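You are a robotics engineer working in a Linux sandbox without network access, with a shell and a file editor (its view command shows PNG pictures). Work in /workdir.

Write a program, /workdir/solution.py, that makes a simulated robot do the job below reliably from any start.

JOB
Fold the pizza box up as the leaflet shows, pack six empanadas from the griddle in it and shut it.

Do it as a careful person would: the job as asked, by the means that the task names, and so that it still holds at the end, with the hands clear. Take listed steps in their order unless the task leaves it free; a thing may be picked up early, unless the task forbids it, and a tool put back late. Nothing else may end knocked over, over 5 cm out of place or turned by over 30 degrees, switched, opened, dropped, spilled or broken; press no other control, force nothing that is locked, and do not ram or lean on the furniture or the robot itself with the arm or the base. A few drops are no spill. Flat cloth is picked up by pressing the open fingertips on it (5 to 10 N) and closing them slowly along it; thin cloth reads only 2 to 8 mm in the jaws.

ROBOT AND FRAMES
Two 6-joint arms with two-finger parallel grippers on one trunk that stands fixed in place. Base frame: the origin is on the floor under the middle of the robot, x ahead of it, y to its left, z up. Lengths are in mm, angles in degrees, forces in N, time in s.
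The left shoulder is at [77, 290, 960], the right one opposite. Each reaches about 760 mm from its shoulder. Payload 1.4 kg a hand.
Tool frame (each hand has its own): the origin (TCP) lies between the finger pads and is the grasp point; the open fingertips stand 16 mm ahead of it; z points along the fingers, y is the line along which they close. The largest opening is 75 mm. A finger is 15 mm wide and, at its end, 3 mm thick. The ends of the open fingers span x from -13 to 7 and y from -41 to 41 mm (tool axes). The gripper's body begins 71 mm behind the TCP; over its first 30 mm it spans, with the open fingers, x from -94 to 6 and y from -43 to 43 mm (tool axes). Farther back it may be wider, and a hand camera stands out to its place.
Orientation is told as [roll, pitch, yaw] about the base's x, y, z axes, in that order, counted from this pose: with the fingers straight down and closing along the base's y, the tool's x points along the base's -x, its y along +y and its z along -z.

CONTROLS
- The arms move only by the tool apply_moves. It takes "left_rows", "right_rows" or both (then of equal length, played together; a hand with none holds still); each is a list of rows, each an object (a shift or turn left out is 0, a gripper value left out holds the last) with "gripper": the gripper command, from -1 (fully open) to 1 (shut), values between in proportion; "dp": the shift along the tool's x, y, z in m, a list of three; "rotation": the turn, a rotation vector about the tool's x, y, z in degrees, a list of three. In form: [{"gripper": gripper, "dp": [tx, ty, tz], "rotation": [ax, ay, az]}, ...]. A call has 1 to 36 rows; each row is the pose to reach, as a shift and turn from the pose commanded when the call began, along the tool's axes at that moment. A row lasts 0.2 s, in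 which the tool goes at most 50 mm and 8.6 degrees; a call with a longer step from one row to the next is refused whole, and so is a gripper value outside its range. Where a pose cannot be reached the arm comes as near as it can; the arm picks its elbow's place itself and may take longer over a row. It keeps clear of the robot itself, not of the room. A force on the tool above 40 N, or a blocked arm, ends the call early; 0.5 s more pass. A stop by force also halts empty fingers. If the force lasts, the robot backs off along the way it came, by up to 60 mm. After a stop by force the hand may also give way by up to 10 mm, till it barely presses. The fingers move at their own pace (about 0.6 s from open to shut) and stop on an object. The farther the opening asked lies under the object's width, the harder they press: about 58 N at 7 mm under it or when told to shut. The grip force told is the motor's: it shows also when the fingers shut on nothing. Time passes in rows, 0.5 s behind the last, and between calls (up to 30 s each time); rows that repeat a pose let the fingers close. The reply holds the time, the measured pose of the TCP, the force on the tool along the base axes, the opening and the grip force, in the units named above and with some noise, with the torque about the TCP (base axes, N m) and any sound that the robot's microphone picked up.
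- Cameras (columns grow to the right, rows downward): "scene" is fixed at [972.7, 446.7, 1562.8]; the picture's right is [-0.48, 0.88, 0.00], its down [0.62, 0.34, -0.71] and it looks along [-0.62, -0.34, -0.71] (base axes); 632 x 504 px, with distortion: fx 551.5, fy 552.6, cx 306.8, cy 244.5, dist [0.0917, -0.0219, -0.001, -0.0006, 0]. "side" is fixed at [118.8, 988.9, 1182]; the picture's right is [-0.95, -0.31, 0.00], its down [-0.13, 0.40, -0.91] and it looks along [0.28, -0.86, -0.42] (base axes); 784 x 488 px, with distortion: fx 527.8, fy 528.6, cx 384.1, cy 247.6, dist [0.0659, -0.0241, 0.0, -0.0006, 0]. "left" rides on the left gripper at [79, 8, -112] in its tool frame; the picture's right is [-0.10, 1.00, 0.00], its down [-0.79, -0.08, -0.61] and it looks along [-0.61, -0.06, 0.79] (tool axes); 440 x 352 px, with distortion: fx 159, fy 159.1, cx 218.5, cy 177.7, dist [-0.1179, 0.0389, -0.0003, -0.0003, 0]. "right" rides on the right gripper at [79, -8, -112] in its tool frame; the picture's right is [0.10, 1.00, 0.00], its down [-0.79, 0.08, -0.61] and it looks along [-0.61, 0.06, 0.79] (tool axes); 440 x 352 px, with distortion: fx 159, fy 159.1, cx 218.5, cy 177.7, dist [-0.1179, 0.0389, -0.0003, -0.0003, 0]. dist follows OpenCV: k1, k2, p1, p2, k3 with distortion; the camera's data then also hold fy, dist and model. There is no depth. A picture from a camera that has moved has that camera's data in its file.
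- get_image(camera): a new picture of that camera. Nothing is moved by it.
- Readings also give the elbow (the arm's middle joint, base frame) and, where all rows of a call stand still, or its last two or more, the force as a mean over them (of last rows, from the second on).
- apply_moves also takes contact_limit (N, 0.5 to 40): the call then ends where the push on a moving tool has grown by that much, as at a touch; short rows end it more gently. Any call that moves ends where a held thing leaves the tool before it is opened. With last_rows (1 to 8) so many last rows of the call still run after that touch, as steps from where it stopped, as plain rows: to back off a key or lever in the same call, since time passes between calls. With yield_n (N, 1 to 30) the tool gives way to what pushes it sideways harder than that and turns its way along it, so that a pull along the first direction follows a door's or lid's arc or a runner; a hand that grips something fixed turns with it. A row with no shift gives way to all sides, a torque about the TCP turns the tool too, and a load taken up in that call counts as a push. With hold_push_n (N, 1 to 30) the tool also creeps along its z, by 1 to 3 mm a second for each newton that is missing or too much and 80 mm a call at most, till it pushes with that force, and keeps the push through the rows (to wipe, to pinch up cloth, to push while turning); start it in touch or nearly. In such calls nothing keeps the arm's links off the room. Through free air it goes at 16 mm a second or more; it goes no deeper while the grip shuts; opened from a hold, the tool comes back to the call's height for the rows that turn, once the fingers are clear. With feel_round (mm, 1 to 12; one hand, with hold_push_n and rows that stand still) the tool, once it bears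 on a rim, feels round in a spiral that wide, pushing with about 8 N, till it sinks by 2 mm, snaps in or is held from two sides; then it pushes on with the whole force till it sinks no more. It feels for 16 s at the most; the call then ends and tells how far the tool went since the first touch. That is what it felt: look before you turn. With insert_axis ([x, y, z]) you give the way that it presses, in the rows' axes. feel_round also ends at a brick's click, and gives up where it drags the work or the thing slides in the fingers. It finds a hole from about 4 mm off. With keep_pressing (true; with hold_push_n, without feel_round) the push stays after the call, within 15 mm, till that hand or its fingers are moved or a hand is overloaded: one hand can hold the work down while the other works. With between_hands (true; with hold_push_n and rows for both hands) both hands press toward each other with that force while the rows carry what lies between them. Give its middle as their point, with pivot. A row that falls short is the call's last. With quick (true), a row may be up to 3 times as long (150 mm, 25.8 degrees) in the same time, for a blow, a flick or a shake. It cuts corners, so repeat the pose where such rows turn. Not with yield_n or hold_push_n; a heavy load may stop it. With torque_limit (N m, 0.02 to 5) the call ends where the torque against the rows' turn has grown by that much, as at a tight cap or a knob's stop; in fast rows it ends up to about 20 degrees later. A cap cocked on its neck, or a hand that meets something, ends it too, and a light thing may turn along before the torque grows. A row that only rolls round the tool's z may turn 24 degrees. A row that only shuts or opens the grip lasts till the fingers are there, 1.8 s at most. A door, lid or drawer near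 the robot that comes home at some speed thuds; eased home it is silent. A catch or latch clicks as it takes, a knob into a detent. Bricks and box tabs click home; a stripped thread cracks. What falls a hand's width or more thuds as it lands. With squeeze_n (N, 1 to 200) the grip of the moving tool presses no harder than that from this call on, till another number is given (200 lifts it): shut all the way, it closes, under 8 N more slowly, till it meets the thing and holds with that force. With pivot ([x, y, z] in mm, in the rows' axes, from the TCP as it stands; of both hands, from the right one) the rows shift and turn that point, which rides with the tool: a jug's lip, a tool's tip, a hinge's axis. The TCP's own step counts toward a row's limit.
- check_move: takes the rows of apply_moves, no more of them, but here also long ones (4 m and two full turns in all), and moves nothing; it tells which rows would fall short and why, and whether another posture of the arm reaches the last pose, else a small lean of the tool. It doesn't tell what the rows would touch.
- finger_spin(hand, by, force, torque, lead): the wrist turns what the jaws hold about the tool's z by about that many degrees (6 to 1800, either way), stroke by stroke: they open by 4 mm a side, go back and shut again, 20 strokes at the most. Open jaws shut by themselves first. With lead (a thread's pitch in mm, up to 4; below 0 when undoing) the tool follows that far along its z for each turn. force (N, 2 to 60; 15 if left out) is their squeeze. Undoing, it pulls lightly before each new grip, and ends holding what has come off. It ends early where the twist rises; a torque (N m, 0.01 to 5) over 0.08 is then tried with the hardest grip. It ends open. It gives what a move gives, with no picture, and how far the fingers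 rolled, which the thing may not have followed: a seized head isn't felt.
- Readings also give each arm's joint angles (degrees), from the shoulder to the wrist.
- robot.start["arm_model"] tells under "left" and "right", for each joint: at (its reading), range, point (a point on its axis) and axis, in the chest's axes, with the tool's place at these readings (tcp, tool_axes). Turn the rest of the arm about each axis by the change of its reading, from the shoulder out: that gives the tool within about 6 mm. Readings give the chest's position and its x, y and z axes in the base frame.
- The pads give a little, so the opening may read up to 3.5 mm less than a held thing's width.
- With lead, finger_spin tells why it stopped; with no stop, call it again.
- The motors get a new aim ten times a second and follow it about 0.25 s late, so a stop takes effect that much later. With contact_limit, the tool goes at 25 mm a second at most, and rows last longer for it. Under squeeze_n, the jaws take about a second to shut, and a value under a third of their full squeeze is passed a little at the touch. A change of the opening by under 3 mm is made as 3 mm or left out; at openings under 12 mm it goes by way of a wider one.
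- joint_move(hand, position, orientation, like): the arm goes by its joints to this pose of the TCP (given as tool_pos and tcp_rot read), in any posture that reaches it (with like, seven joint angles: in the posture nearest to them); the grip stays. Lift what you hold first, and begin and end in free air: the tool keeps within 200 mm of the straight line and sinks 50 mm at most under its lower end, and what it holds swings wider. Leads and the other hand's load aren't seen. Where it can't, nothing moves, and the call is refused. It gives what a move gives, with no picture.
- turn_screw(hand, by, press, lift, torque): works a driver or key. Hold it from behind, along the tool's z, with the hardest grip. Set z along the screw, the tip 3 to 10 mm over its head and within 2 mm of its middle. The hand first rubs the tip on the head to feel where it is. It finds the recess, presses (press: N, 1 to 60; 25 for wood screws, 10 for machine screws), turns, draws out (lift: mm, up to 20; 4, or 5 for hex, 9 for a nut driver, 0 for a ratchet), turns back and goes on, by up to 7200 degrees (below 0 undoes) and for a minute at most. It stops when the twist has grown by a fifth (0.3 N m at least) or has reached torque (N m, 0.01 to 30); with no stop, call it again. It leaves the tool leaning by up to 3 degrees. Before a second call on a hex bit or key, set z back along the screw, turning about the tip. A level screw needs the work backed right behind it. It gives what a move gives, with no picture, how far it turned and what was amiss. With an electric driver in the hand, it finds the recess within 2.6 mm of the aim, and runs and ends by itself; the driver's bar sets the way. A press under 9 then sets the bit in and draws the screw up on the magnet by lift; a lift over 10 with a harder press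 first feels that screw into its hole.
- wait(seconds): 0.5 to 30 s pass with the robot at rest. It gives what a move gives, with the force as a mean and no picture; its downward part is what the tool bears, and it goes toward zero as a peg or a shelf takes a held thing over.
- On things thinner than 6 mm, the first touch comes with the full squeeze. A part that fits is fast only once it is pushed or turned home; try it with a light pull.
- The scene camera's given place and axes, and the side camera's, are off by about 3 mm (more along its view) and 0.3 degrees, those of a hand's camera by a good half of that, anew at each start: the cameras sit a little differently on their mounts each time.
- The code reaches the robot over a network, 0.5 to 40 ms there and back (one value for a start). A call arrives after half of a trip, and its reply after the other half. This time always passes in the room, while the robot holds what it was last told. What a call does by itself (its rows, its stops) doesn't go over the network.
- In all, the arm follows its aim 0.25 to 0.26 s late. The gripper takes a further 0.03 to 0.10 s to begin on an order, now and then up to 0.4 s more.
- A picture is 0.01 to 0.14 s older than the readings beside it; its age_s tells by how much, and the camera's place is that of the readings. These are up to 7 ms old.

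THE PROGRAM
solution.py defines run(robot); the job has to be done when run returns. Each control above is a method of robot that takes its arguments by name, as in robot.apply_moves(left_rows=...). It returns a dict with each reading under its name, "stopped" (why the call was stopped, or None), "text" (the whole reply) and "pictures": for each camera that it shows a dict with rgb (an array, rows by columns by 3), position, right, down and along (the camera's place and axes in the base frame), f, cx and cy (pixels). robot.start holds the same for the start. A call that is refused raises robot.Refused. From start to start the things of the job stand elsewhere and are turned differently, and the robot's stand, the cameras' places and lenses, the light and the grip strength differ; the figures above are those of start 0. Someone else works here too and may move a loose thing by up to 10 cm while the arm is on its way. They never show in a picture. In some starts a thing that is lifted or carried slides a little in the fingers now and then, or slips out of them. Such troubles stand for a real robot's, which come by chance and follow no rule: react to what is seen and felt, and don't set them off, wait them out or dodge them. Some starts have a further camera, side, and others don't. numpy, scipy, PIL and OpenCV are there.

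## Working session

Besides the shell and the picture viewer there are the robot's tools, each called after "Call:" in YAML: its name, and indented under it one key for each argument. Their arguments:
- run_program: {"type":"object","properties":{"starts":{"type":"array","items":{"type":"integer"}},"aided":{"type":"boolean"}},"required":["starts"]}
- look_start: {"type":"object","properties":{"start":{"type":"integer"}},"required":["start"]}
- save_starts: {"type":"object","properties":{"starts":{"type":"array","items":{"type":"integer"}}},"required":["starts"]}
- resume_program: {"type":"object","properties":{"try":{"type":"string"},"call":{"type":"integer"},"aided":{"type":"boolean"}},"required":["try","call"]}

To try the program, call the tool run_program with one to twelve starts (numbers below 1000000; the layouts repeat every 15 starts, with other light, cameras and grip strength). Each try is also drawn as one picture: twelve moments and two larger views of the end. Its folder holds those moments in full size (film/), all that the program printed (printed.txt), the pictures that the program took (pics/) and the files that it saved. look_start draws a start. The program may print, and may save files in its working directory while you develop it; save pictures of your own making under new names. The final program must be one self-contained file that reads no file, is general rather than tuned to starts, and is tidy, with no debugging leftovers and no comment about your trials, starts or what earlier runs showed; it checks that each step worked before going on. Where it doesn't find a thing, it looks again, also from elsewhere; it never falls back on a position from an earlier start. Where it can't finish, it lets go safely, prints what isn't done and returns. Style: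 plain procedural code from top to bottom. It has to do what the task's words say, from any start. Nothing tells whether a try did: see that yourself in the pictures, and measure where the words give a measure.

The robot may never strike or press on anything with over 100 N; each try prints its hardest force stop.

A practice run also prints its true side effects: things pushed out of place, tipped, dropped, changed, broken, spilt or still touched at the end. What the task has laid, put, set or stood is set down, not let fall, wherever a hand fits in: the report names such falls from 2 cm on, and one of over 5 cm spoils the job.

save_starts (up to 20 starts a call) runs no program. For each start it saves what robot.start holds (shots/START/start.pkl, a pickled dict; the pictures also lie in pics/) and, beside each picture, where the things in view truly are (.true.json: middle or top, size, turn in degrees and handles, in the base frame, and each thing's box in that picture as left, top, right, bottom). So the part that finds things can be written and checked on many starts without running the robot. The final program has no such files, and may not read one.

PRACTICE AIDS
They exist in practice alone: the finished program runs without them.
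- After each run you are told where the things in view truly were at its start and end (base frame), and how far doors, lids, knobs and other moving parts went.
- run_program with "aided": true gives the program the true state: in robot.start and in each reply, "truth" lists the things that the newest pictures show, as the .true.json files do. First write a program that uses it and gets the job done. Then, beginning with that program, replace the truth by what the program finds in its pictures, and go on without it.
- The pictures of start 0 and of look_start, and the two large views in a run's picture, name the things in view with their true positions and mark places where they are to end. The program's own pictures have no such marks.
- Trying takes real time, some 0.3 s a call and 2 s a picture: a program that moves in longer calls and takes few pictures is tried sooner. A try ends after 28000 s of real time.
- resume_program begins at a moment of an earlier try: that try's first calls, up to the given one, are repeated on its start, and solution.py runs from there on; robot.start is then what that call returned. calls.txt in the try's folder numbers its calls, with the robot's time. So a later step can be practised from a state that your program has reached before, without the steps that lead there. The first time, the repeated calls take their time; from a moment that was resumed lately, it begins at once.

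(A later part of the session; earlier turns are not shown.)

```bash
cd /workdir; cat dev/f3.py dev/f4.py
```

```text
from f2 import *
def grab3(f,al=55,D=6,sq=45,dw=7):
    h,O,o,L=f.h,f.O,f.o,f.L; t0=angle(f.name); s=min(26,L*sin(t0)-1); plog('--- grab3',f.name,t0,s)
    X=lambda t: L*cos(t)+1.5*sin(t); Zt=lambda t: 1.5+L*sin(t)-1.5*cos(t)-s; Wd=lambda t: s*cos(t)/sin(t)+3/sin(t)
    w0=min(75,Wd(t0)+18); low=Zt(t0)<4; r0=-2.3*low
    mv(h,(f.P(X(t0)+8,70),O(0),w0,o),squeeze_n=sq)
    mv(h,(f.P(X(t0)+8,Zt(t0)+10),O(r0),w0,o),(f.P(X(t0)+8,Zt(t0)),O(r0),w0,o,None,low*3*Z),step=15,tag='in')
    ts=np.degrees(np.arctan2(s,np.linspace(s/np.tan(np.radians(t0)),0,11)))
    way=[(f.P(X(t),Zt(t)),O(0),Wd(t),o,G(Wd(t)-3) if t<89 else 1,(D if low else 2)*Z) for t in ts]
    mv(h,*way,way[-1],tag='th90')
    r=L-s; T=lambda t,r=r: f.P(r*cos(t)+1.5*sin(t),1.5+r*sin(t)-1.5*cos(t))
    if al:
        way=[(T(90+a),O(a),3,o,1,3*Z) for a in np.linspace(0,al,9)]
        mv(h,*way[1:],tag='rolled',turn=8); snap(h); wait(dw,'dwell'); mv(h,*way[-2::-1],tag='back',turn=8)
    mv(h,(f.P(10,r),O(0),60),(f.P(12,r),O(0),60),(f.P(20,75),O(0),60),step=20); snap(h); wait(.5,'rest'); setbox()
def wing(f,al=55):
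    plog('=====',f.name)
    for i in range(7):
        a=angle(f.name)
        if a>70: break
        try: crack4(f) if a<9 else grab3(f,al*(a>28))
        except Far: recover(f.h)
def shove(x,y,yaw,h='left',su=1,v=60):
    P=np.array([101.5*su,v,28.]); R=ori(-90)
    mv(h,(P+[0,0,70],R,40),squeeze_n=30); mv(h,(P,R,40),*[(P,R,3,0,1)]*5,tag='grip')
    d=(np.array([x,y,740])-B['c'])@B['R']; a=yaw-np.degrees(np.arctan2(B['R'][1,0],B['R'][0,0]))
    P=d+rz(a)@P; R=rz(a)@R
    mv(h,(P,R,3,0,1),*[(P,R,3,0,1)]*2,*[(P,R,40)]*3,(P+[0,0,80],R,40),step=15,tag='moved'); snap(h); wait(.5,'shoved'); setbox()
def empanadas(): return [t for t in S['r']['truth'] if t['name']=='empanada']
def pack1(e,uv,p=-30,sq=4):
    h='right'; yaw=np.degrees(np.arctan2(B['R'][1,0],B['R'][0,0])); c=(np.array(e['centre'])-B['c'])@B['R']; a=(e['yaw']-yaw+90)%180-90
    R=ori(a,0,p); o=rz(a)@[4,0,0]; P=np.array([c[0],c[1],10.])+o
    mv(h,(P+[0,0,90],R,62),squeeze_n=sq); snap(h); mv(h,(P,R,62),step=15,tag='down'); mv(h,(P,R,0,0,1),tag='shut'); mv(h,(P,R,0,0,1),tag='shut2')
    mv(h,(P+[0,0,90],R,0,0,1),step=20,tag='up'); snap(h); w=S['r'][h+'_gripper_width']
    R=ori(0,0,p); P=np.array([uv[0]+4,uv[1],10.])
    mv(h,(P+[0,0,90],R,0,0,1),tag='over'); snap(h); mv(h,(P,R,0,0,1),step=12,tag='set'); mv(h,*[(P,R,w+10)]*3,(P+[0,0,90],R,w+10),step=15,tag='off'); snap(h)
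    plog([(((np.array(t['centre'])-B['c'])@B['R']).round().tolist(),t['yaw'],t['tilt']) for t in empanadas() if t['centre'][1]>-50])
def squeeze(f,top=160,a=56,r=35,D=10,dw=6,rmax=32,sq=14):
    "inner tip stands on the panel, outer finger folds the flap over"
    h,O,o,L=f.h,f.O,f.o,f.L; t0=angle(f.name); plog('--- squeeze',f.name,t0)
    def geom(t,a):
        T=np.array([r*cos(t)+1.5*sin(t)+a,r*sin(t)-1.5*cos(t)-1.5]); E=np.array([L*cos(t)+1.5*sin(t)+a,L*sin(t)-1.5*cos(t)-1.5])
        rho=min(np.degrees(np.arctan2(T[1],T[0])),rmax,max(0,t-45)*.7); c=np.array([cos(rho),sin(rho)])
        return rho,max(E@c,T@c)
    a=min(a,75-6-L*cos(t0)); rho,w=geom(t0,a); P=f.P(-a,3); plog('a',a)
    mv(h,(P+[0,0,67],O(rho),75,-o),squeeze_n=sq)
    mv(h,(P+[0,0,10],O(rho),75,-o),(P-[0,0,1],O(rho),75,-o),(P-[0,0,1],O(rho),75,-o,None,D*Z),step=15,tag='land')
    way=[]
    for t in np.linspace(t0,top,16):
        rho,w=geom(t,a); N=-f.d*sin(t)-Z*cos(t); F=N*5*min(1,(t-t0)/30)
        way.append((P,O(rho),min(w,75),-o,None,D*Z-F*[1,1,0],F))
    for k in range(0,16,4): mv(h,*way[k:k+4],tag='%d'%np.linspace(t0,top,16)[k+3],turn=8.5)
    snap(h); wait(dw,'dwell')
    mv(h,*[(*w[:5],D*Z) for w in way[-2:4:-2]],(P,O(20),75,-o,None,D*Z),(P,O(20),75,-o),(P+[0,0,75],O(10),75,-o),turn=8.5); snap(h); wait(.5,'rest'); setbox()
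def lidpt(b,l,s,n=0,u=0):
    "point s along the lid, n off its outer face"
    t=b+l; return np.array([u,101.5+52.5*cos(b)+s*cos(t)+n*sin(t),1.5+52.5*sin(b)+s*sin(t)-n*cos(t)])
def liftlid(top=55,u=0):
    h='left'; P=lambda t: lidpt(t*.75,t*.25,192,-20,u)
    mv(h,(P(0)+[0,0,80],ori(0),40),squeeze_n=25); mv(h,(P(0),ori(0),40),*[(P(0),ori(0),3,0,1)]*5,tag='grip')
    ts=np.linspace(0,top,9); way=[(P(t),ori(0,t*.9),3,0,1,1.2*np.array([0,-sin(t),cos(t)])) for t in ts]
    for k in(1,5): mv(h,*way[k:k+4],tag='%d'%ts[k+3],step=25); snap('side'); wait(.5,'')
    wait(5,'dwell')
    mv(h,*[w[:5] for w in way[7:4:-1]],tag='back'); a=way[5]
    mv(h,*[(a[0],a[1],50)]*3,(a[0]-a[1][:,2]*50,a[1],50),(a[0]+[0,0,80],ori(0),50),step=20); snap('side'); wait(.5,'rest')
def show(t=''):
    snap('side'); wait(.5,t)
def liftlid(top=50,u=0,p=-20):
    h='left'; P=lambda t: lidpt(t*.55,t*.45,192,-22,u); O=lambda t: ori(0,min(t*.85,40),p)
    mv(h,(P(0)+[0,0,80],O(0),40),squeeze_n=25); mv(h,(P(0),O(0),40),*[(P(0),O(0),3,0,1)]*5,tag='grip')
    ts=np.linspace(0,top,9); way=[(P(t),O(t),3,0,1,1.2*np.array([0,-sin(t),cos(t)])) for t in ts]
    mv(h,*way[1:],tag='top',step=25); show(); wait(4,'dwell')
    mv(h,*[w[:5] for w in way[7:2:-1]],tag='back'); a=way[3]
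    mv(h,*[(a[0],a[1],50)]*3,(a[0]-a[1][:,2]*50,a[1],50),(a[0]+[0,0,80],O(0),50),step=20); show('rest')
def raiselid(u=0,p=-20):
    h='left'; b,l=angle('back wall'),angle('lid'); O=lambda lam: ori(0,-lam,p)
    def E(b,l,lam,s=22): return lidpt(b,l,193,2,u)+s*np.array([0,-sin(lam),-cos(lam)])+3*np.array([0,cos(lam),-sin(lam)])
    mv(h,(E(b,l,40)+[0,45,80],O(40),0),squeeze_n=200); mv(h,(E(b,l,40)+[0,30,0],O(40),0),(E(b,l,40)+[0,5,0],O(40),0),tag='behind')
    for a in((20,20,40),(35,25,30),(55,30,20)):
        mv(h,(E(*a),O(a[2]),0,0,None,1.5*np.array([0,-1,0])),step=20,tag=str(a)); show()
def shutlid(u=0,p=0):
    h='left'; R=ori(0,0,p)
    for a in((72,33),(85,40),(88,55),(88,68),(88,78),(90,86),(90,90)):
        t=sum(a); s=150; F=np.interp(t,[150,180],[1.5,6])*np.array([0,-sin(t),cos(t)])
        mv(h,(lidpt(*a,s,3,u),R,0,0,None,F),step=15,tag=str(a)); show()
    wait(8,'dwell'); snap('scene')
    mv(h,(lidpt(90,90,150,2,u),R,0),(lidpt(90,90,150,100,u),R,0),step=10); show('rest'); wait(5,'later')
def show(t=''):
    snap('side'); snap('scene'); wait(.5,t)
def holdfront(u=-20,p=-25):
    h='right'; R=ori(0,0,p); P=np.array([u,-98,33.])
    mv(h,(P+[0,0,70],R,34),squeeze_n=200); mv(h,(P,R,34),*[(P,R,10,0,1)]*4,(P,R,10,0,1,4*Z),tag='front held',step=20); HOLD[h]=(P,R)
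def dropfront():
    h='right'; P,R=HOLD.pop(h); mv(h,*[(P,R,34)]*3,(P+[0,0,45],R,34),(P+[0,-150,90],R,34),step=20)
def liftlid(top=62,u=0,p=-25):
    h='left'; P=lambda t: lidpt(t*.85,t*.15,192,-22,u); O=lambda t: ori(0,min(t*.95,55),p)
    mv(h,(P(0)+[0,0,80],O(0),40),squeeze_n=25); mv(h,(P(0),O(0),40),*[(P(0),O(0),3,0,1)]*5,tag='grip')
    ts=np.linspace(0,top,9); way=[(P(t),O(t),3,0,1,1.2*np.array([0,-sin(t),cos(t)])+2*min(1,t/15)*np.array([0,cos(t),sin(t)])) for t in ts]
    mv(h,*way[1:],tag='top',step=25); show(); wait(4,'dwell')
    mv(h,*[w[:5] for w in way[7:3:-1]],tag='back'); a=way[4]
    mv(h,*[(a[0],a[1],50)]*3,(a[0]-a[1][:,2]*50,a[1],50),(a[0]+[0,0,80],O(0),50),step=20); show('rest')
def raiselid(b=27,l=3,u=0,s=140):
    h='left'; O=lambda t: rz(0)@ori(0,-max(0,min(68,108-t)),-max(12,min(38,(108-t)*.6)))
    P=lidpt(b,l,s,8,u); R=O(b+l); d=R[:,2]
    mv(h,(P-d*110+[60,0,120],O(60),0),squeeze_n=200); mv(h,(P-d*110,R,0),(P,R,0),tag='behind')
    for a in((45,10),(65,14),(82,18),(90,25),(90,38)):
        t=sum(a); mv(h,(lidpt(*a,s,3,u),O(t),0,0,None,1.6*np.array([0,-sin(t),cos(t)])),step=20,tag=str(a)); show()
def shutlid(u=0,p=0,s=140):
    h='left'; R=ori(0,0,p)
    for a in((88,50),(86,62),(85,72),(85,82),(90,86),(90,90)):
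        t=sum(a); F=np.interp(t,[150,180],[2,8])*np.array([0,-sin(t),cos(t)])
        mv(h,(lidpt(*a,s,2,u),R,0,0,None,F),step=15,tag=str(a)); show()
    wait(8,'dwell')
    mv(h,(lidpt(90,90,s,2,u),R,0),(lidpt(90,90,s,100,u),R,0),step=10); show('rest'); wait(5,'later')
def pack1(e,uv,p=-30,sq=4,w=39):
    h='right'; yaw=np.degrees(np.arctan2(B['R'][1,0],B['R'][0,0])); c=(np.array(e['centre'])-B['c'])@B['R']; a=(e['yaw']-yaw+90)%180-90
    R=ori(a,0,p); o=rz(a)@[4,0,0]; P=np.array([c[0],c[1],7.])+o
    mv(h,(P+[0,0,70],R,62),squeeze_n=sq); mv(h,(P,R,62),step=15); mv(h,*[(P,R,w)]*6,tag='shut'); snap(h)
    mv(h,(P+[0,0,66],R,w),step=20,tag='up'); snap(h)
    R=ori(0,0,p); P=np.array([uv[0]+4,uv[1],7.])
    mv(h,(P+[0,0,66],R,w)); mv(h,(P,R,w),step=12,tag='set'); mv(h,*[(P,R,w+12)]*3,(P+[0,0,80],R,w+12),step=15); snap(h)
def holdfront(u=-35,p=-36):
    h='right'; R=ori(0,0,p); P=np.array([u,-98,33.])
    mv(h,(P+[0,0,70],R,34),squeeze_n=200); mv(h,(P,R,34),*[(P,R,10,0,1)]*4,(P,R,10,0,1,4*Z),tag='front held',step=20); HOLD[h]=(P,R)
def raiselid(b=12,l=0,u=30):
    h='left'; O=lambda lam: ori(0,-lam,-12-lam*.4)
    def E(b,l,lam,s=30):
        R=O(lam); return lidpt(b,l,193,2,u)+s*R[:,2]+4*R[:,1]
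    mv(h,(E(b,l,55)+[0,75,90],O(55),0),squeeze_n=200); mv(h,(E(b,l,55)+[0,60,0],O(55),0),(E(b,l,55)+[0,10,0],O(55),0),tag='behind')
    for a in((25,5,55,35),(45,10,48,45),(65,14,35,55),(82,18,20,60),(90,25,8,60)):
        t=a[0]+a[1]; P=E(*a) if t<70 else lidpt(a[0],a[1],140,4,u)
        mv(h,(P,O(a[2]),0,0,None,1.5*np.array([0,-sin(t),cos(t)])),step=20,tag=str(a)); show()
def dropfront():
    h='right'; P,R=HOLD.pop(h); mv(h,*[(P,R,34)]*3,(P+[-15,0,30],R,34),(P+[-15,-150,60],R,34),step=20)
def shutlid(u=30,p=-12,s=140):
    h='left'; R=ori(0,0,p)
    for a in((90,38),(88,50),(86,62),(85,72),(85,82),(90,86),(90,90)):
        t=sum(a); F=np.interp(t,[150,180],[2,8])*np.array([0,-sin(t),cos(t)])
        mv(h,(lidpt(*a,s,2,u),R,0,0,None,F),step=15,tag=str(a)); show()
    wait(8,'dwell')
    mv(h,(lidpt(90,90,s,2,u),R,0),(lidpt(90,90,s,100,u),R,0),step=10); show('rest'); wait(5,'later')
def pack1(e,uv,p=-30,sq=3,w=39):
    h='right'; yaw=np.degrees(np.arctan2(B['R'][1,0],B['R'][0,0])); c=(np.array(e['centre'])-B['c'])@B['R']; a=(e['yaw']-yaw+90)%180-90
    R=ori(a,0,p); o=rz(a)@[4,0,0]; P=np.array([c[0],c[1],7.])+o
    mv(h,(P+[0,0,70],R,62),squeeze_n=sq); mv(h,(P,R,62),step=15); F=[]
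    for w in(48,44.8,41.6,38.4):
        mv(h,*[(P,R,w)]*4); F+=[S['r'][h+'_gripper_width'],S['r'][h+'_grasp_force']]
        if F[-1]>2: break
    mv(h,(P+[0,0,66],R,w),step=20); plog(F,S['r'][h+'_gripper_width'],S['r'][h+'_grasp_force'],S['r'][h+'_wrist_force'])
    R=ori(0,0,p); P=np.array([uv[0]+4,uv[1],7.])
    mv(h,(P+[0,0,66],R,w)); mv(h,(P,R,w),step=12); mv(h,*[(P,R,w+12)]*3,(P+[0,0,80],R,w+12),step=15)
def squeeze(f,top=160,a=50,r=35,D=10,dw=6,rmax=32,sq=14):
    h,O,o,L=f.h,f.O,f.o,f.L; t0=angle(f.name); plog('--- squeeze',f.name,t0)
    def geom(t,a):
        T=np.array([r*cos(t)+1.5*sin(t)+a,r*sin(t)-1.5*cos(t)-1.5]); E=np.array([L*cos(t)+1.5*sin(t)+a,L*sin(t)-1.5*cos(t)-1.5])
        rho=min(np.degrees(np.arctan2(T[1],T[0])),rmax,max(0,t-45)*.7); c=np.array([cos(rho),sin(rho)])
        return rho,max(E@c,T@c)
    P=f.P(-a,3); rho=5
    mv(h,(P+[0,0,67],O(rho),75,-o),squeeze_n=sq)
    mv(h,(P+[0,0,10],O(rho),75,-o),(P-[0,0,1],O(rho),75,-o),(P-[0,0,1],O(rho),75,-o,None,D*Z),step=15,tag='land')
    way=[]
    for t in np.linspace(t0,top,16):
        rho,w=geom(t,a); N=-f.d*sin(t)-Z*cos(t); F=N*5*min(1,(t-t0)/30)
        way.append((P,O(rho),min(w,75),-o,None,D*Z-F*[1,1,0],F))
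    for k in range(0,16,8): mv(h,*way[k:k+8],tag='%d'%np.linspace(t0,top,16)[k+7],turn=8.5)
    wait(dw,'dwell')
    mv(h,*[(*w[:5],D*Z) for w in way[-2:4:-2]],(P,O(20),75,-o,None,D*Z),(P,O(20),75,-o),(P+[0,0,75],O(10),75,-o),turn=8.5); snap(h); wait(.5,'rest'); setbox()
def liftlid(top=50,u=30,p=-25):
    h='left'; P=lambda t: lidpt(t*.85,t*.15,189,-22,u); O=lambda t: ori(0,min(10+t,58),p)
    mv(h,(P(0)+[0,0,80],O(0),40),squeeze_n=25); mv(h,(P(0),O(0),40),*[(P(0),O(0),3,0,1)]*5,tag='grip')
    ts=np.linspace(0,top,9); way=[(P(t),O(t),3,0,1,1.2*np.array([0,-sin(t),cos(t)])+2*min(1,t/15)*np.array([0,cos(t),sin(t)])) for t in ts]
    mv(h,*way[1:],tag='top',step=25); wait(5,'dwell')
    mv(h,*[w[:5] for w in way[7:3:-1]],tag='back'); a=way[4]
    mv(h,*[(a[0],a[1],50)]*3,(a[0]-a[1][:,2]*50,a[1],50),(a[0]+[0,0,80],O(0),50),step=20); show('rest')
def stopfront(u=-50):
    h='right'; P,R=HOLD.pop(h); mv(h,*[(P,R,34)]*3,(P+[-15,0,30],R,34),(P+[-15,-40,40],R,0),step=20)
    R=ori(0,30,-25); mv(h,([u,-125,25],R,0),([u,-106,22],R,0),step=15,tag='stop')
def shutlid(u=30,p=-12,s=140):
    h='left'; R=ori(0,0,p)
    for a in((90,25),(90,38),(90,52),(90,66),(90,74),(90,82),(90,90)):
        t=sum(a); F=np.interp(t,[150,180],[2,6])*np.array([0,-sin(t),cos(t)])
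        mv(h,(lidpt(*a,s,2,u),R,0,0,None,F),step=15,tag=str(a))
        if t>160: show()
    mv(h,(lidpt(90,90,s,2,u),R,0,0,None,15*Z),tag='hard')
    wait(8,'dwell'); mv('right',([-50,-170,60],ori(0,30,-25),0))
    mv(h,(lidpt(90,90,s,2,u),R,0),(lidpt(90,90,s,100,u),R,0),step=10); show('rest'); wait(5,'later')
from f3 import *
def uncrease(al=-60,u=30):
    h='left'; f=Flap('left',(u,346),0,'lid flap',44.3,pitch=-15); r=22; T=lambda t: f.P(r*cos(t),1.5+r*sin(t)); O=f.O
    mv(h,(T(98)+[0,0,70],O(8),40),squeeze_n=45); mv(h,(T(98),O(8),40),*[(T(98),O(8),3,0,1)]*5,tag='grip')
    way=[(T(90+a),O(a),3,0,1,3*Z) for a in np.linspace(8,al,10)]
    mv(h,*way[1:],tag='rolled',turn=8); snap(h); wait(6,'dwell'); mv(h,*way[-2:5:-1],tag='back',turn=8); a=way[6]
    mv(h,*[(a[0],a[1],40)]*3,(a[0]-a[1][:,2]*60,a[1],40),(a[0]+[0,0,90],O(0),40),step=20); snap(h); wait(.5,'rest'); setbox()
def liftlid(top=75,u=30,p=-25):
    h='left'; lf=angle('lid flap')
    def P(t):
        b,l=t*.85,t*.15; return lidpt(b,l,192,0,u)+20*np.array([0,cos(t+lf),sin(t+lf)])
    O=lambda t: ori(0,min(lf-90+t+min(t,10),58),p)
    mv(h,(P(0)-O(0)[:,2]*70,O(0),40),squeeze_n=25); mv(h,(P(0),O(0),40),*[(P(0),O(0),3,0,1)]*5,tag='grip')
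    ts=np.linspace(0,top,11); way=[(P(t),O(t),3,0,1,1.2*np.array([0,-sin(t),cos(t)])+2*min(1,t/15)*np.array([0,cos(t),sin(t)])) for t in ts]
    mv(h,*way[1:],tag='top',step=25); show(); wait(4,'dwell')
    mv(h,*[w[:5] for w in way[9:3:-1]],tag='back'); a=way[4]
    mv(h,*[(a[0],a[1],50)]*3,(a[0]-a[1][:,2]*50,a[1],50),(a[0]+[0,0,80],O(0),50),step=20); show('rest')
def ajar(u=30,p=-12,s=140):
    h='left'; R=ori(0,0,p)
    for a in((90,25),(90,38),(90,52),(90,68)):
        t=sum(a); mv(h,(lidpt(*a,s,2,u),R,0,0,None,2*np.array([0,-sin(t),cos(t)])),step=15,tag=str(a))
    show(); wait(5,'dwell'); mv('right',([-50,-190,70],ori(0,20,-25),0))
    mv(h,(lidpt(90,50,s,2,u),R,0),(lidpt(90,30,s,25,u),R,0),([u,190,200],ori(0,-15,p),0),step=12); show('rest')
def tuck(u=0,F=9,p=-20):
    h='left'; R=ori(0,-15,-12); b,l=angle('back wall'),angle('lid'); x=lidpt(b,0,0)[1]
    mv(h,([u,x+30,120],R,0),([u,x+20,28],R,0),([u,107,28],R,0),step=15,tag='stop')
    h='right'; t0=180-b-l; O=lambda r: ori(0,r,p); Q=lambda th,s,n=2: lidpt(90,90-th,s,n,u)
    mv(h,([u,-150,240],O(-15),75,1),(lidpt(b,l,150,30,u),O(-20),75,1),squeeze_n=200,tag='over')
    mv(h,*[(Q(th,150),O(np.interp(th,[24,45],[0,-20])),75,1,None,1.5*Z) for th in np.linspace(min(t0,50),24,5)],step=12,tag='24'); show()
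    def front(th,d,gap=0): return Q(th,192,0)+[0,-1.5-gap,-d]
    wl=lambda F: ([u,106,28],R,0,0,None,[0,-F,0])
    for th,d,gap,f,r in((23,19,18,.4,2),(22,24,6,.8,3),(21,26,-1,1,4),(17,26,-1,1,5),(13,26,-1,1,6),(9,25,0,.9,6)):
        mv2([wl(F*f)],[(front(th,d,gap),O(r),75,-1,None,[0,F*f,-1.5])],step=6,tag='th%d'%th); show()
    mv2([wl(0)],[(front(9,25,8),O(6),75,-1)],step=6,tag='off'); mv(h,(front(9,25,8)+[0,0,60],O(0),75,-1)); show('rest')
    mv(h,(Q(9,172,25),O(0),0)); mv(h,(Q(9,172),O(0),0),(Q(4,172),O(0),0,0,None,3*Z),(Q(0,172),O(0),0,0,None,8*Z),step=6,tag='home'); show(); wait(5,'dwell')
    mv2([([u,160,150],R,0)],[(Q(0,172),O(0),0),(Q(0,172,100),O(0),0)],step=12); show('rest'); wait(20,'later')
def pack1(e,uv,p=-30,sq=3,w=39.5):
    h='right'; yaw=np.degrees(np.arctan2(B['R'][1,0],B['R'][0,0])); c=(np.array(e['centre'])-B['c'])@B['R']; a=(e['yaw']-yaw+90)%180-90
    R=ori(a,0,p); o=rz(a)@[4,0,0]; P=np.array([c[0],c[1],7.])+o; wf=lambda: (S['r'][h+'_gripper_width'],S['r'][h+'_grasp_force'])
    mv(h,(P+[0,0,70],R,60),squeeze_n=sq); mv(h,(P,R,60),step=15)
    for w in(39.5,34,28):
        mv(h,(P,R,w)); F=wf()
        if F[1]>1: break
    mv(h,(P+[0,0,66],R,w),step=20); plog(F,wf())
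    R=ori(0,0,p); P=np.array([uv[0]+4,uv[1],7.])
    mv(h,(P+[0,0,66],R,w)); mv(h,(P,R,w),step=12); mv(h,*[(P,R,54)]*3,(P+[0,0,80],R,54),step=15)
def packall():
    mv('left',([0,330,200],ori(0),75)); show()
    E=sorted(empanadas(),key=lambda e:(-round(e['centre'][1]/40),e['centre'][0])); plog(len(E))
    for (x,y),uv in zip(((359,-125),(462,-127),(565,-129),(358,-203),(460,-205),(563,-207)),((-43,52),(43,52),(43,2),(-43,2),(-43,-48),(43,-48))):
        mv('right',((np.array([x,y,840])-B['c'])@B['R'],ori(0,0,-30),60)); snap('right'); wait(.5)
        pack1(min(empanadas(),key=lambda e:np.hypot(e['centre'][0]-x,e['centre'][1]-y)),uv)
    show('packed'); setbox()
def stopfront(u=0):
    h='right'; R=ori(0,30,-25); mv(h,([u,-125,100],R,0),squeeze_n=200); mv(h,([u,-118,20],R,0),([u,-104,20],R,0),step=15,tag='stop')
def liftlid(top=75,u=10,p=-25,T=0):
    h='left'; lf=angle('lid flap')
    def P(t):
        b,l=t*.85,t*.15; return lidpt(b,l,192,0,u)+20*np.array([0,cos(t+lf),sin(t+lf)])
    O=lambda t: ori(0,min(lf-90+t,42),p)
    mv(h,(P(0)-O(0)[:,2]*70,O(0),40),squeeze_n=25); mv(h,(P(0),O(0),40),*[(P(0),O(0),3,0,1)]*5,tag='grip')
    ts=np.linspace(0,top,13); way=[(P(t),O(t),3,0,1,1.2*np.array([0,-sin(t),cos(t)])+T*min(1,t/15)*np.array([0,cos(t),sin(t)])) for t in ts]
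    for k in(1,5,9): mv(h,*way[k:k+4],tag='%d'%ts[k+3],step=25); show()
    wait(5,'dwell')
    mv(h,*[w[:5] for w in way[11:4:-1]],tag='back'); a=way[5]
    mv(h,*[(a[0],a[1],50)]*3,(a[0]-a[1][:,2]*50,a[1],50),(a[0]+[0,0,80],O(0),50),step=20); show('rest')
def ajar(u=5,p=-15):
    h='left'; way=[]
    for b,l,s,lam in((90,25,140,8),(90,38,125,8),(90,48,100,20)):
        t=b+l; way.append((lidpt(b,l,s,2,u),ori(0,-lam,p),0,0,None,220/s*np.array([0,-sin(t),cos(t)])))
    mv(h,*way,step=12,tag='138'); show(); mv('right',([0,-190,50],ori(0,20,-25),0),([0,-190,200],ori(0,0,-20),75))
    mv(h,(lidpt(90,60,70,2,u),ori(0,-40,p),0,0,None,3*np.array([0,-.5,-.87])),step=10,tag='150'); show()
def tuck(u=0,F=9,p=-20):
    h='right'; O=lambda r: ori(0,r,p); Q=lambda th,s,n=2: lidpt(90,90-th,s,n,u)
    mv(h,(Q(30,145)+[0,0,60],O(-5),75,1),(Q(30,145),O(-3),75,1),(Q(25,145),O(0),75,1,None,1.5*Z),squeeze_n=200,step=15,tag='over'); show()
    R=ori(0,-15,-12); mv('left',(Q(30,70,20),ori(0,-40,-15),0),([u,135,70],ori(0,-25,-12),0),([u,125,38],R,0),([u,108,38],R,0),step=12,tag='stop'); show()
    def front(th,d,gap=0): return Q(th,192,0)+[0,-1.5-gap,-d]
    wl=lambda F: ([u,106,38],R,0,0,None,[0,-F,0])
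    for th,d,gap,f,r in((23,19,18,.4,2),(22,24,6,.8,3),(21,26,-1,1,4),(17,26,-1,1,5),(13,26,-1,1,6),(9,25,0,.9,6)):
        mv2([wl(F*f)],[(front(th,d,gap),O(r),75,-1,None,[0,F*f,-1.5])],step=6,tag='th%d'%th); show()
    mv2([wl(0)],[(front(9,25,8),O(6),75,-1)],step=6,tag='off'); mv(h,(front(9,25,8)+[0,0,60],O(0),75,-1)); show('rest')
    mv(h,(Q(9,172,25),O(0),0)); mv(h,(Q(9,172),O(0),0),(Q(4,172),O(0),0,0,None,3*Z),(Q(0,172),O(0),0,0,None,8*Z),step=6,tag='home'); show(); wait(5,'dwell')
    mv2([([u,160,150],R,0)],[(Q(0,172),O(0),0),(Q(0,172,100),O(0),0)],step=12); show('rest'); wait(20,'later')
def pack1(e,uv,p=-30,sq=9,w=0):
    h='right'; yaw=np.degrees(np.arctan2(B['R'][1,0],B['R'][0,0])); c=(np.array(e['centre'])-B['c'])@B['R']; a=(e['yaw']-yaw+90)%180-90
    R=ori(a,0,p); o=rz(a)@[4,0,0]; P=np.array([c[0],c[1],7.])+o; wf=lambda: (S['r'][h+'_gripper_width'],S['r'][h+'_grasp_force'])
    mv(h,(P+[0,0,70],R,60),squeeze_n=200); mv(h,(P,R,60),step=15); w=36
    mv(h,(P,R,w)); F=wf()
    mv(h,(P+[0,0,66],R,w),step=20); plog(F,wf())
    R=ori(0,0,p); P=np.array([uv[0]+8,uv[1]-4,7.])
    mv(h,(P+[0,0,66],R,w)); mv(h,(P,R,w),step=12); mv(h,*[(P,R,54)]*3,(P+[0,0,80],R,54),step=15)
def tuck(u=0,F=3.5,p=-20):
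    h='right'; O=lambda r: ori(0,r,p); Q=lambda th,s,n=2: lidpt(90,90-th,s,n,u)
    mv(h,(Q(30,145)+[0,0,60],O(-5),75,1),(Q(30,145),O(-3),75,1),(Q(25,145),O(0),75,1,None,1.5*Z),squeeze_n=200,step=15,tag='over'); show()
    R=ori(0,-15,-12); mv('left',(Q(30,70,20),ori(0,-40,-15),0),([u,135,70],ori(0,-25,-12),0),([u,125,38],R,0),([u,107,38],R,0,0,None,[0,-1.5,0]),step=12,tag='stop'); show(); setbox()
    def front(th,d,gap=0): return Q(th,192,0)+[0,-1.5-gap,-d]
    for i,(th,d,gap,f,r) in enumerate(((22,22,14,.6,0),(20,23,4,.9,1),(17,23,1,1,3),(13,23,0,1,5),(9,23,1,.8,7),(7.5,21,2,.6,7))):
        track(h,[(front(th,d,gap),O(r),75,-1,None,[0,F*f,-2.5*f])],step=6,tag='th%d'%th,reset=i==0,gain=.6); show()
    mv(h,(Q(7,150),O(3),75,1,None,[0,-1.5,-2]),step=8,tag='off'); show()
    mv(h,(Q(4,165),O(0),75,1,None,[0,-1,-3]),(Q(0,170),O(0),75,1,None,8*Z),step=6,tag='home'); show(); wait(5,'dwell')
    mv('left',([u,140,38],R,0),([u,180,150],R,0))
    mv(h,(Q(0,170),O(0),75,1),(Q(0,170,100),O(0),75,1),step=12); show('rest'); wait(20,'later')
```

```bash
cd /workdir; for n in 052 053 056 060 064 065 066 069 073 078 088 093 095; do d=$(ls -d runs/${n}_*); echo "=== $d"; cat $d/solution.py | cut -c1-260; done
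```

```text
=== runs/052_start6
import sys; sys.path.insert(0,'/workdir/dev')
from front import *
def run(robot):
    begin(robot,'sides'); h='left'
    try:
        mv(h,([0,20,120],ori(0),75))
        place(h,392,210,0,D=10)
        mv(h,([0,100,120],ori(-45),75))
        hold2('right',(0,-140),28,45,F=22,w=0)
        FL['RS'].e[1]=65
        bend(FL['RS']); mv(h,([0,100,120],ori(0),75)); bend(FL['LS']); mark('s2')
        mv(h,([0,140,120],ori(0),0))
        ear2(h,1,1,leanR(h,[100,135,30],15,0)); mv(h,([0,140,120],ori(0),0)); ear2(h,-1,1,ori(60)); letgo2('right'); mark('be2')
        mv(h,([60,20,120],ori(-60),0))
        hold2('right',(-60,-185),25,90,F=14)
        ear2(h,1,-1,leanR(h,[100,-135,30],24,-70)); mv(h,([80,40,120],ori(-30),0))
        letgo2('right'); mv('right',([-100,-400,200],ori(60),75)); mark('rfe2')
        mv(h,([0,-120,110],FL['IW'].O(0),75))
        crack5(FL['IW'],top=33,dw=6); mark('iw2')
        mv(h,([0,40,120],ori(0),75))
        hold2(h,(10,55),12,0,w=75)
        ear2('right',-1,-1,leanR('right',[-100,-120,30],25,90)); mv('right',([-60,-200,120],ori(30,20),75)); mark('fe2')
    except Far: pass
    save()
=== runs/053_start6
import sys; sys.path.insert(0,'/workdir/dev')
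from f2 import *
def run(robot):
    begin(robot,'rfe2'); h='left'
    try:
        mv(h,([0,40,120],ori(0),75))
        hold2(h,(10,55),12,0,w=75)
        ear2('right',-1,-1,leanR('right',[-100,-130,30],10,-30),top=148); mv('right',([-60,-200,120],ori(20,20),0)); letgo2(h); mark('fe3')
        mv(h,([100,50,120],ori(-90),30))
        hold2('right',(-25,-140),36,50,F=22,w=0)
        hingelift(28,60); letgo2('right'); mv(h,([10,55,110],ori(0),75))
        hold2(h,(10,55),12,0,w=75); mark('hl')
        sweep()
    except Far: pass
    save()
=== runs/056_start6
import sys; sys.path.insert(0,'/workdir/dev')
from f2 import *
def run(robot):
    begin(robot,'fe3'); h='left'
    try:
        mv(h,([0,80,120],ori(45),0))
        hold2('right',(-10,-127),36,50,F=16,w=0)
        nudge(FL['LS']); mv(h,([0,80,120],ori(0),0),([100,50,120],ori(-90),30))
        hingelift(30,60); mark('hl')
        sweep()
    except Far: pass
    save()
=== runs/060_start6
import sys; sys.path.insert(0,'/workdir/dev')
from f2 import *
def run(robot):
    begin(robot,'roll'); h='left'
    try:
        lock(); mark('locked')
    except Far: pass
    save()
=== runs/064_start6
import sys; sys.path.insert(0,'/workdir/dev')
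from f2 import *
def show(t):
    angle(''); plog(t,'FW %.1f WT %.1f IW %.1f'%tuple(ANG[k] for k in('front wall','wall top','inner wall')),S['r']['right_gripper_width'],S['r']['right_grasp_force'],[l for l in S['r']['text'].split('\n') if 'sound' in l or 'click' in l or 'hear' in l])
def run(robot):
    begin(robot,'locked'); h='right'; R=ori(0,0,-28); u=-10
    try:
        mv(h,(FP(10,100,-10),R,30)); cmd[h]=pose(S['r'],h)
        P=np.array([101.5,60,20]); RL=ori(-90); mv('left',(P,RL,3,0,1),*[(P,RL,40)]*3,(P+[0,0,90],RL,40))
        mv(h,(FP(4,80,u),R,30)); mv(h,(FP(4,12,u),R,30),step=12,tag='in'); show('in')
        for sq in(12,12,16,16,16,20,20,20,24,24,24,28,28,32,32,40,200):
            mv(h,*[(FP(3.3,12,u),R,8,0,1,min(sq,20)*Z)]*12,squeeze_n=sq); show(sq)
            if ANG['wall top']>80: break
        mv(h,*[(FP(3.3,11,u),R,30)]*3,tag='open'); show('open')
        mv(h,(FP(3.3,100,u),R,30),([-60,-300,200],ori(30),75)); mv('left',([0,-20,70],ori(-90,0,0),75)); snap('left'); mark('clicked')
    except Far: pass
    save()
=== runs/065_start6
import sys; sys.path.insert(0,'/workdir/dev')
from f2 import *
def show(t):
    angle(''); plog(t,'FW %.1f WT %.1f IW %.1f'%tuple(ANG[k] for k in('front wall','wall top','inner wall')),[l for l in S['r']['text'].split('\n') if 'sound' in l or 'click' in l or 'hear' in l])
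def run(robot):
    begin(robot,'clicked'); h='left'; setbox()
    try:
        R=ori(-90)
        for u in(55,-40):
            mv(h,(FP(6,90,u),R,0),squeeze_n=200); mv(h,(FP(6,62,u),R,0),(FP(6,53,u),R,0),step=8,tag='land'); show('land')
            for D in(8,14,20,26):
                mv(h,*[(FP(6,54,u),R,0,0,None,D*Z)]*6,tag=D); show(D)
            mv(h,(FP(6,54,u),R,0),(FP(6,90,u),R,0)); wait(3); show('rest')
        snap('left'); snap('side'); mark('pressed')
    except Far: pass
    save()
=== runs/066_start6
import sys; sys.path.insert(0,'/workdir/dev')
from f3 import *
def run(robot):
    begin(robot,'clicked'); h='left'; setbox()
    try:
        R=ori(-90); u=55
        mv('right',([-60,-400,200],ori(0),75))
        mv(h,(FP(6,90,u),R,0),squeeze_n=200); mv(h,(FP(6,62,u),R,0),(FP(6,53,u),R,0),step=8,tag='land')
        mv(h,*[(FP(6,54,u),R,0,0,None,D*Z) for D in(8,14,20,26,26,26,26)],tag='pressed')
        mv(h,(FP(6,54,u),R,0),(FP(6,110,u),R,0)); mv(h,([97,250,110],R,60)); snap(h); wait(.5,'front'); mark('front')
        wing(FL['RW']); mv(h,([0,300,110],ori(0),60)); wing(FL['LF']); mv(h,([-97,250,110],ori(-90),60)); wing(FL['LW']); mark('wings')
    except Far: pass
    save()
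=== runs/069_start6
import sys; sys.path.insert(0,'/workdir/dev')
from f3 import *
def run(robot):
    begin(robot); S['robot'].n=328; h='left'; f=FL['LW']; angle('')
    try:
        grab3(f,36)
        mv(h,([0,200,120],ori(-90),40)); shove(380,60,0,su=-1); mv(h,([0,300,200],ori(0),40)); snap('scene'); snap('side'); wait(.5); mark('wings2')
        E=sorted([dict(centre=[x,y,757],yaw=a) for x,y,a in((358,-203,-6),(460,-205,5),(359,-125,3),(563,-207,-3),(462,-127,-4),(565,-129,4))],key=lambda e:e['centre'][0])
        for e,uv in zip(E,[(u,v) for v in(56,4,-48) for u in(44,-44)]): pack1(e,uv)
        mark('packed')
    except Far: pass
    save()
=== runs/073_start6
import sys; sys.path.insert(0,'/workdir/dev')
from f3 import *
def run(robot):
    begin(robot,'wings2'); h='left'
    try:
        holdfront()
        ear2(h,1,1,leanR(h,[70,100,26],10,0),top=158); ear2(h,-1,1,ori(60),top=158); dropfront(); mv(h,([0,300,200],ori(0),40)); mark('ears')
        E=sorted([dict(centre=[x,y,757],yaw=a) for x,y,a in((358,-203,-6),(460,-205,5),(359,-125,3),(563,-207,-3),(462,-127,-4),(565,-129,4))],key=lambda e:e['centre'][0])
        for e,uv in zip(E,[(u,v) for v in(56,4,-48) for u in(44,-44)]): pack1(e,uv)
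        holdfront(); mark('packed')
        liftlid(); mark('lifted')
    except Far: pass
    save()
=== runs/078_start6
import sys; sys.path.insert(0,'/workdir/dev')
from f3 import *
def run(robot):
    begin(robot,'ears')
    try:
        squeeze(FL['LW'],top=165); squeeze(FL['RW'],top=165); squeeze(FL['LF'],top=172,a=52)
        show('all'); mark('squeezed')
        holdfront(); liftlid(u=30); raiselid(b=8); mark('upright'); dropfront(); shutlid()
    except Far: pass
    save()
=== runs/088_start6
import sys,time; sys.path.insert(0,'/workdir/dev')
from f4 import *
def run(robot):
    begin(robot,'squeezed')
    uncrease(); mark('springy')
    holdfront(); liftlid(); raiselid(b=max(8,angle('back wall')-4))
    stopfront(); ajar(); mark('ajar')
    tuck()
=== runs/093_start6
import sys,time; sys.path.insert(0,'/workdir/dev')
from f4 import *
def run(robot):
    begin(robot,'springy')
    packall(); mark('packed2')
    stopfront(); liftlid(top=85,T=-1,p=-28); mark('lifted')
    raiselid(b=20,u=5); ajar(u=5); mark('ajar')
    tuck()
=== runs/095_start6
import sys,time; sys.path.insert(0,'/workdir/dev')
from f4 import *
from collections import Counter
def run(robot):
    begin(robot); h='right'; setbox([0,0],0)
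    def g(w,n=1,**k):
        r=S['r']=robot.apply_moves(right_rows=[dict(gripper=1-w/37.5)]*n,**k); return r[h+'_gripper_width'],r[h+'_grasp_force'],'!' if r['stopped'] else ''
    def w8():
        r=S['r']=robot.wait(seconds=1); return r[h+'_gripper_width'],r[h+'_grasp_force']
    mv('left',([350,300,200],ori(0),75))
    for k,(x,y,a,sq,w0,w) in enumerate(((359,-125,3,2,52,40.5),(358,-203,-6,4,52,40.5),(462,-127,-4,6,52,41),(460,-205,5,7.9,52,41),(565,-129,4,200,44.3,41.2),(563,-207,-3,7.9,50,40.3))):
        R=ori(a,0,-30*(k>1)); P=np.array([x+4*(k>1),y,11.])
        mv(h,(P+[0,0,50],R,60),squeeze_n=sq); snap(h); wait(.5)
        if not [e for e in empanadas() if np.hypot(e['centre'][0]-x,e['centre'][1]-y)<6]: plog(k,'moved'); continue
        mv(h,(P,R,60),step=15); C=Counter(); n=0
        for i in range(40):
            g(w0); a=g(w); b=w8(); C['%.1f/%.0f%s'%a+('>%.1f/%.0f'%b if abs(a[0]-b[0])>.3 or abs(a[1]-b[1])>1.5 else '')]+=1; n=(n+1)*(b[1]<.4)
            if n>2: break
        plog(k+1,sq,w0,w,'n',i+1,dict(C))
        mv(h,*[(P,R,60)]*2,(P+[0,0,50],R,60))
```

```bash
cd /workdir; cat dev/geo.py dev/mont.py dev/top.py; cat dry; ls shots/6 shots/6/pics; cat shots/6/pics/*scene*.json | head -c 3500
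```

```text
import json,pickle,numpy as np,cv2,collections
def project(cam,P):
    P=np.asarray(P,float); d=P-np.array(cam['position'])
    z=d@np.array(cam['along']); x=d@np.array(cam['right'])/z; y=d@np.array(cam['down'])/z
    k1,k2,p1,p2,k3=cam['dist']; r2=x*x+y*y; k=1+k1*r2+k2*r2*r2+k3*r2**3
    xd=x*k+2*p1*x*y+p2*(r2+2*x*x); yd=y*k+p1*(r2+2*y*y)+2*p2*x*y
    return np.stack([cam['f']*xd+cam['cx'],cam['fy']*yd+cam['cy']],-1)
def truth(i):
    seen={}
    for c in ['scene','side','left','right']:
        for t in json.load(open(f'/workdir/shots/{i}/pics/000_{c}.true.json'))['things']:
            seen[(t['name'],tuple(t.get('centre',t.get('top'))))]=t
    return list(seen.values())
def boxpose(T):
    b=[t for t in T if t['name']=='pizza box'][0]
    c=np.array(b['centre']); yaw=np.radians(b['yaw'])
    # refine
    angs=[]
    for t in T:
        if t['name'] in('pizza box front wall','pizza box wall top','pizza box inner wall'):
            d=c-np.array(t['centre']); angs.append((np.arctan2(d[1],d[0])-np.pi/2,np.hypot(d[0],d[1])**2))
        if t['name'] in('pizza box back wall','pizza box lid','pizza box lid flap'):
            d=np.array(t['centre'])-c; angs.append((np.arctan2(d[1],d[0])-np.pi/2,np.hypot(d[0],d[1])**2))
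    if angs:
        a=np.array(angs); yaw=np.average(a[:,0],weights=a[:,1])
    return c,yaw
if __name__=='__main__':
    acc=collections.defaultdict(list)
    ims=[]
    for i in range(15):
        T=truth(i); c,yaw=boxpose(T)
        R=np.array([[np.cos(yaw),-np.sin(yaw),0],[np.sin(yaw),np.cos(yaw),0],[0,0,1]])
        for t in T:
            if 'pivot' in t:
                acc[t['name']].append(np.r_[(np.array(t['centre'])-c)@R,(np.array(t['pivot'])-c)@R,np.array(t['axis'])@R,(np.array(t['handles'][0])-c)@R if 'handles' in t else [0,0,0]])
        d=pickle.load(open(f'/workdir/shots/{i}/start.pkl','rb'))
        for cn in ['scene','side']:
            cam=d['pictures'][cn]
            u,v=np.meshgrid(np.arange(-200,200,0.5),np.arange(450,-250,-0.5))
            P=c+np.stack([u,v,0*u+1.5],-1)@R.T
            px=project(cam,P).astype(np.float32)
            ims.append(cv2.remap(cam['rgb'][...,::-1],px[...,0],px[...,1],cv2.INTER_CUBIC))
    np.set_printoptions(precision=1,suppress=True,linewidth=200)
    for k,v in acc.items(): print(k,len(v),np.mean(v,0))
    np.save('/workdir/dev/out/rect.npy',np.array(ims))
    from mont import mont
    mont(ims,10,0.22,'/workdir/dev/out/a.png',list(range(30)))
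import sys,cv2,numpy as np
def mont(files,cols,scale,out,labels=None):
    ims=[]
    for i,f in enumerate(files):
        im=cv2.imread(f) if isinstance(f,str) else f
        im=cv2.resize(im,None,fx=scale,fy=scale,interpolation=cv2.INTER_AREA if scale<1 else cv2.INTER_CUBIC)
        lab=labels[i] if labels else (f.split('/')[-1] if isinstance(f,str) else '')
        cv2.putText(im,str(lab),(3,14),0,0.5,(0,0,0),3);cv2.putText(im,str(lab),(3,14),0,0.5,(0,255,255),1)
        ims.append(im)
    h=max(i.shape[0] for i in ims);w=max(i.shape[1] for i in ims)
    rows=(len(ims)+cols-1)//cols
    o=np.zeros((rows*h,cols*w,3),np.uint8)
    for i,im in enumerate(ims):
        r,c=divmod(i,cols);o[r*h:r*h+im.shape[0],c*w:c*w+im.shape[1]]=im
    cv2.imwrite(out,o)
if __name__=='__main__':
    mont(sys.argv[4:],int(sys.argv[2]),float(sys.argv[3]),sys.argv[1])
from geo import *
from mont import mont
ims=[]
for i in range(15):
    T=truth(i); c,yaw=boxpose(T)
    d=pickle.load(open(f'/workdir/shots/{i}/start.pkl','rb'))
    s=3.4
    Y,X=np.meshgrid(np.arange(800,-500,-s),np.arange(900,-60,-s))
    P=np.stack([X,Y,0*X+741],-1); cam=d['pictures']['scene']
    px=project(cam,P).astype(np.float32)
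    im=cv2.remap(cam['rgb'][...,::-1],px[...,0],px[...,1],cv2.INTER_LINEAR)
    f=lambda x,y:(int((800-y)/s),int((900-x)/s))
    for y in(300,-300): cv2.circle(im,f(60,y),int(510/s),(255,255,0),1); cv2.circle(im,f(60,y),3,(0,0,255),-1)
    cv2.line(im,f(200,400),f(200,-400),(0,255,0),1)
    ims.append(im)
    g=([t for t in T if t['name']=='griddle']+[dict(centre=[0,0,0],yaw=0)])[0]; R=np.array([[np.cos(yaw),-np.sin(yaw)],[np.sin(yaw),np.cos(yaw)]])
    print(i,c[:2],round(np.degrees(yaw)),'griddle',g['centre'][:2],g['yaw'],((np.array(g['centre'][:2])-c[:2])@R).round(),'side' in d['pictures'])
mont(ims,4,1.0,'/workdir/dev/out/a.png',list(range(15)))
#!/usr/bin/env python3
import sys,os,pickle; sys.path[:0]=['/workdir','/workdir/dev']; os.chdir('/workdir/dev/out')
import numpy as np, ex, base, clear
from base import *
from builtins import print
class Mock:
    Refused=RuntimeError
    def __init__(s): s.start=pickle.load(open('/workdir/shots/6/start.pkl','rb')); s.start['truth']=[]; s.w={'left':75,'right':75}; s.P=None
    def rep(s):
        if s.P is None: s.P=dict(cmd)
        r=dict(stopped=None,text='',clock=0,truth=[],pictures={c:None for c in('left','right','scene','side')})
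        for h,(p,R) in s.P.items(): r.update({h+'_tool_pos':p,h+'_tcp_rot':R2rpy(R),h+'_gripper_width':s.w[h],h+'_grasp_force':0})
        return r
    def apply_moves(s,**k):
        if s.P is None: s.P=dict(C0)
        P0=dict(s.P); n=max(len(k.get(h+'_rows',[])) for h in P0); g=999; sh=999
        for i in range(n):
            for h in P0:
                if h+'_rows' in k:
                    r=k[h+'_rows'][i]; p,R=P0[h]; s.P[h]=(p+R@r['dp']*1000,R@Rot.from_rotvec(r['rotation'],degrees=True).as_matrix())
                    if 'gripper' in r: s.w[h]=67 if r['gripper']==1 and s.w[h]>60 and s.P[h][0][2]<790 else 37.5*(1-r['gripper'])
                    if margin(h,*s.P[h])<0: print('row margin',h,ik(h,*s.P[h]))
            b=[clear.balls(h,*s.P[h]) for h in P0]; g=min(g,clear.gap(*b)); sh=min(sh,*map(clear.shelf,b))
        if g<25 or sh<15: print('gap %.0f shelf %.0f'%(g,sh),[(s.P[h][0]).round() for h in P0])
        return s.rep()
    def get_image(s,**k): return s.rep()
    def wait(s,**k): return s.rep()
b0=ex.begin; C0={}
def begin(r,n=None): b0(r,n); C0.update(cmd)
ex.begin=begin; ex.mark=lambda n:None; base.save=ex.save=lambda:None
pl=ex.plog
def plog(*a):
    if a[0]=='MARGIN': print(*a)
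    pl(*a)
ex.plog=plog; ex.Far.__init__=lambda s:None
def ld(h,p,R,F,M):
    if margin(h,*loaded(h,p,R,F,M))<0: print('loaded margin',h,p,ik(h,*loaded(h,p,R,F,M)))
    return p,R
ex.loaded=ld
import solution; solution.run(Mock()); print('dry end:',open('log.txt').read().split('\n')[-2][:100])
shots/6:
pics
start.pkl

shots/6/pics:
000_left.json
000_left.png
000_left.true.json
000_right.json
000_right.png
000_right.true.json
000_scene.json
000_scene.png
000_scene.true.json
000_side.json
000_side.png
000_side.true.json
{"position": [231.9, 909.5, 1372.2], "right": [-0.9559, -0.2938, 0.0], "down": [-0.1804, 0.5868, -0.7894], "along": [0.2319, -0.7545, -0.6139], "f": 475.5, "cx": 306.8, "cy": 244.5, "fy": 476.5, "dist": [0.0917, -0.0219, -0.001, -0.0006, 0], "model": "radial", "age_s": 0.068}{"time_s": 0.0, "things": [{"name": "pizza box", "centre": [408.0, 156.0, 741.0], "size": [203.0, 203.0, 3.0], "yaw": 8.0, "tilt": 0, "foot_top_z": [740.0, 743.0], "box": [278, 227, 386, 298]}, {"name": "empanada", "centre": [358.0, -203.0, 757.0], "size": [83.0, 43.0, 27.0], "yaw": -6.0, "tilt": 0, "foot_top_z": [744.0, 771.0], "box": [375, 167, 407, 182]}, {"name": "pizza box inside", "top": [408.0, 158.0, 743.0], "size": [176.0, 166.0], "yaw": 8.0}, {"name": "empanada", "centre": [460.0, -205.0, 757.0], "size": [83.0, 43.0, 27.0], "yaw": 5.0, "tilt": 0, "foot_top_z": [744.0, 771.0], "box": [337, 162, 368, 176]}, {"name": "empanada", "centre": [359.0, -125.0, 757.0], "size": [83.0, 43.0, 27.0], "yaw": 3.0, "tilt": 0, "foot_top_z": [744.0, 771.0], "box": [367, 182, 402, 197]}, {"name": "empanada", "centre": [563.0, -207.0, 757.0], "size": [83.0, 43.0, 27.0], "yaw": -3.0, "tilt": 0, "foot_top_z": [744.0, 771.0], "box": [301, 156, 331, 170]}, {"name": "empanada", "centre": [462.0, -127.0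, 757.0], "size": [83.0, 43.0, 27.0], "yaw": -4.0, "tilt": 0, "foot_top_z": [744.0, 771.0], "box": [329, 176, 361, 191]}, {"name": "empanada", "centre": [565.0, -129.0, 757.0], "size": [83.0, 43.0, 27.0], "yaw": 4.0, "tilt": 0, "foot_top_z": [744.0, 771.0], "box": [291, 169, 322, 184]}, {"name": "pizza box left side", "centre": [283.0, 138.0, 741.0], "moves": "turns", "axis": [-0.14, 0.99, 0.0], "pivot": [308.0, 142.0, 741.0], "now": 0.0, "shut_open": [90.0, 0.0], "box": [384, 236, 411, 301]}, {"name": "pizza box left front ear", "centre": [301.0, 12.0, 741.0], "handles": [[314.0, -9.0, 741.0]], "moves": "turns", "axis": [-0.99, -0.14, 0.0], "pivot": [296.0, 41.0, 741.0], "now": -0.0, "shut_open": [90.0, 0.0], "box": [388, 220, 409, 237]}, {"name": "pizza box front wall", "centre": [427.0, 30.0, 741.0], "moves": "turns", "axis": [-0.99, -0.14, 0.0], "pivot": [423.0, 56.0, 741.0], "now": -0.0, "shut_open": [90.0, 0.0], "box": [296, 214, 388, 235]}, {"name": "pizza box wall top", "centre": [431.0, 2.0, 741.0], "moves": "turns", "axis": [-0.99, -0.14, 0.0], "pivot": [430.0, 5.0, 741.0], "now": -0.0, "shut_open": [90.0, 0.0], "box": [302, 213, 386, 221]}, {"name": "pizza box inner wall", "centre": [435.0, -27.0, 741.0], "handles": [[437.0, -44.0, 741.0]], "moves": "turns", "axis": [-0.99, -0.14, 0.0], "pivot": [431.0, -2.0, 741.0], "now": 0.0, "shut_open": [90.0, 0.0], "box": [302, 201, 386, 219]}, {"name": "pizza box left back ear", "centre": [265.0, 263.0, 741.0], "handles": [[272.0, 287.0, 741.0]], "moves": "turns", "axis": [0.99, 0.14, 0.0], "pivot": [268.0, 235.0, 741.0], "now": 0.0, "shut_open": [90.0, 0.0], "box": [385, 296, 411, 323]}, {"name": "pizza box back wall", "centre": [390.0, 282.0, 741.0], "moves": "turns", "axis": [0.99, 0.14, 0.0], "pivot": [394.0, 257.0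, 741.0], "now": -0.0, "shut_open": [90.0, 0.0], "box": [272, 287, 384, 318]}, {"name": "griddle", "centre": [461.0, -168.0, 745.0], "size": [170.0, 320.0, 10.0], "yaw": -91.0, "tilt": 0, "foot_top_z": [740.0, 750.0], "box": [280, 155, 414, 207]}]}
```

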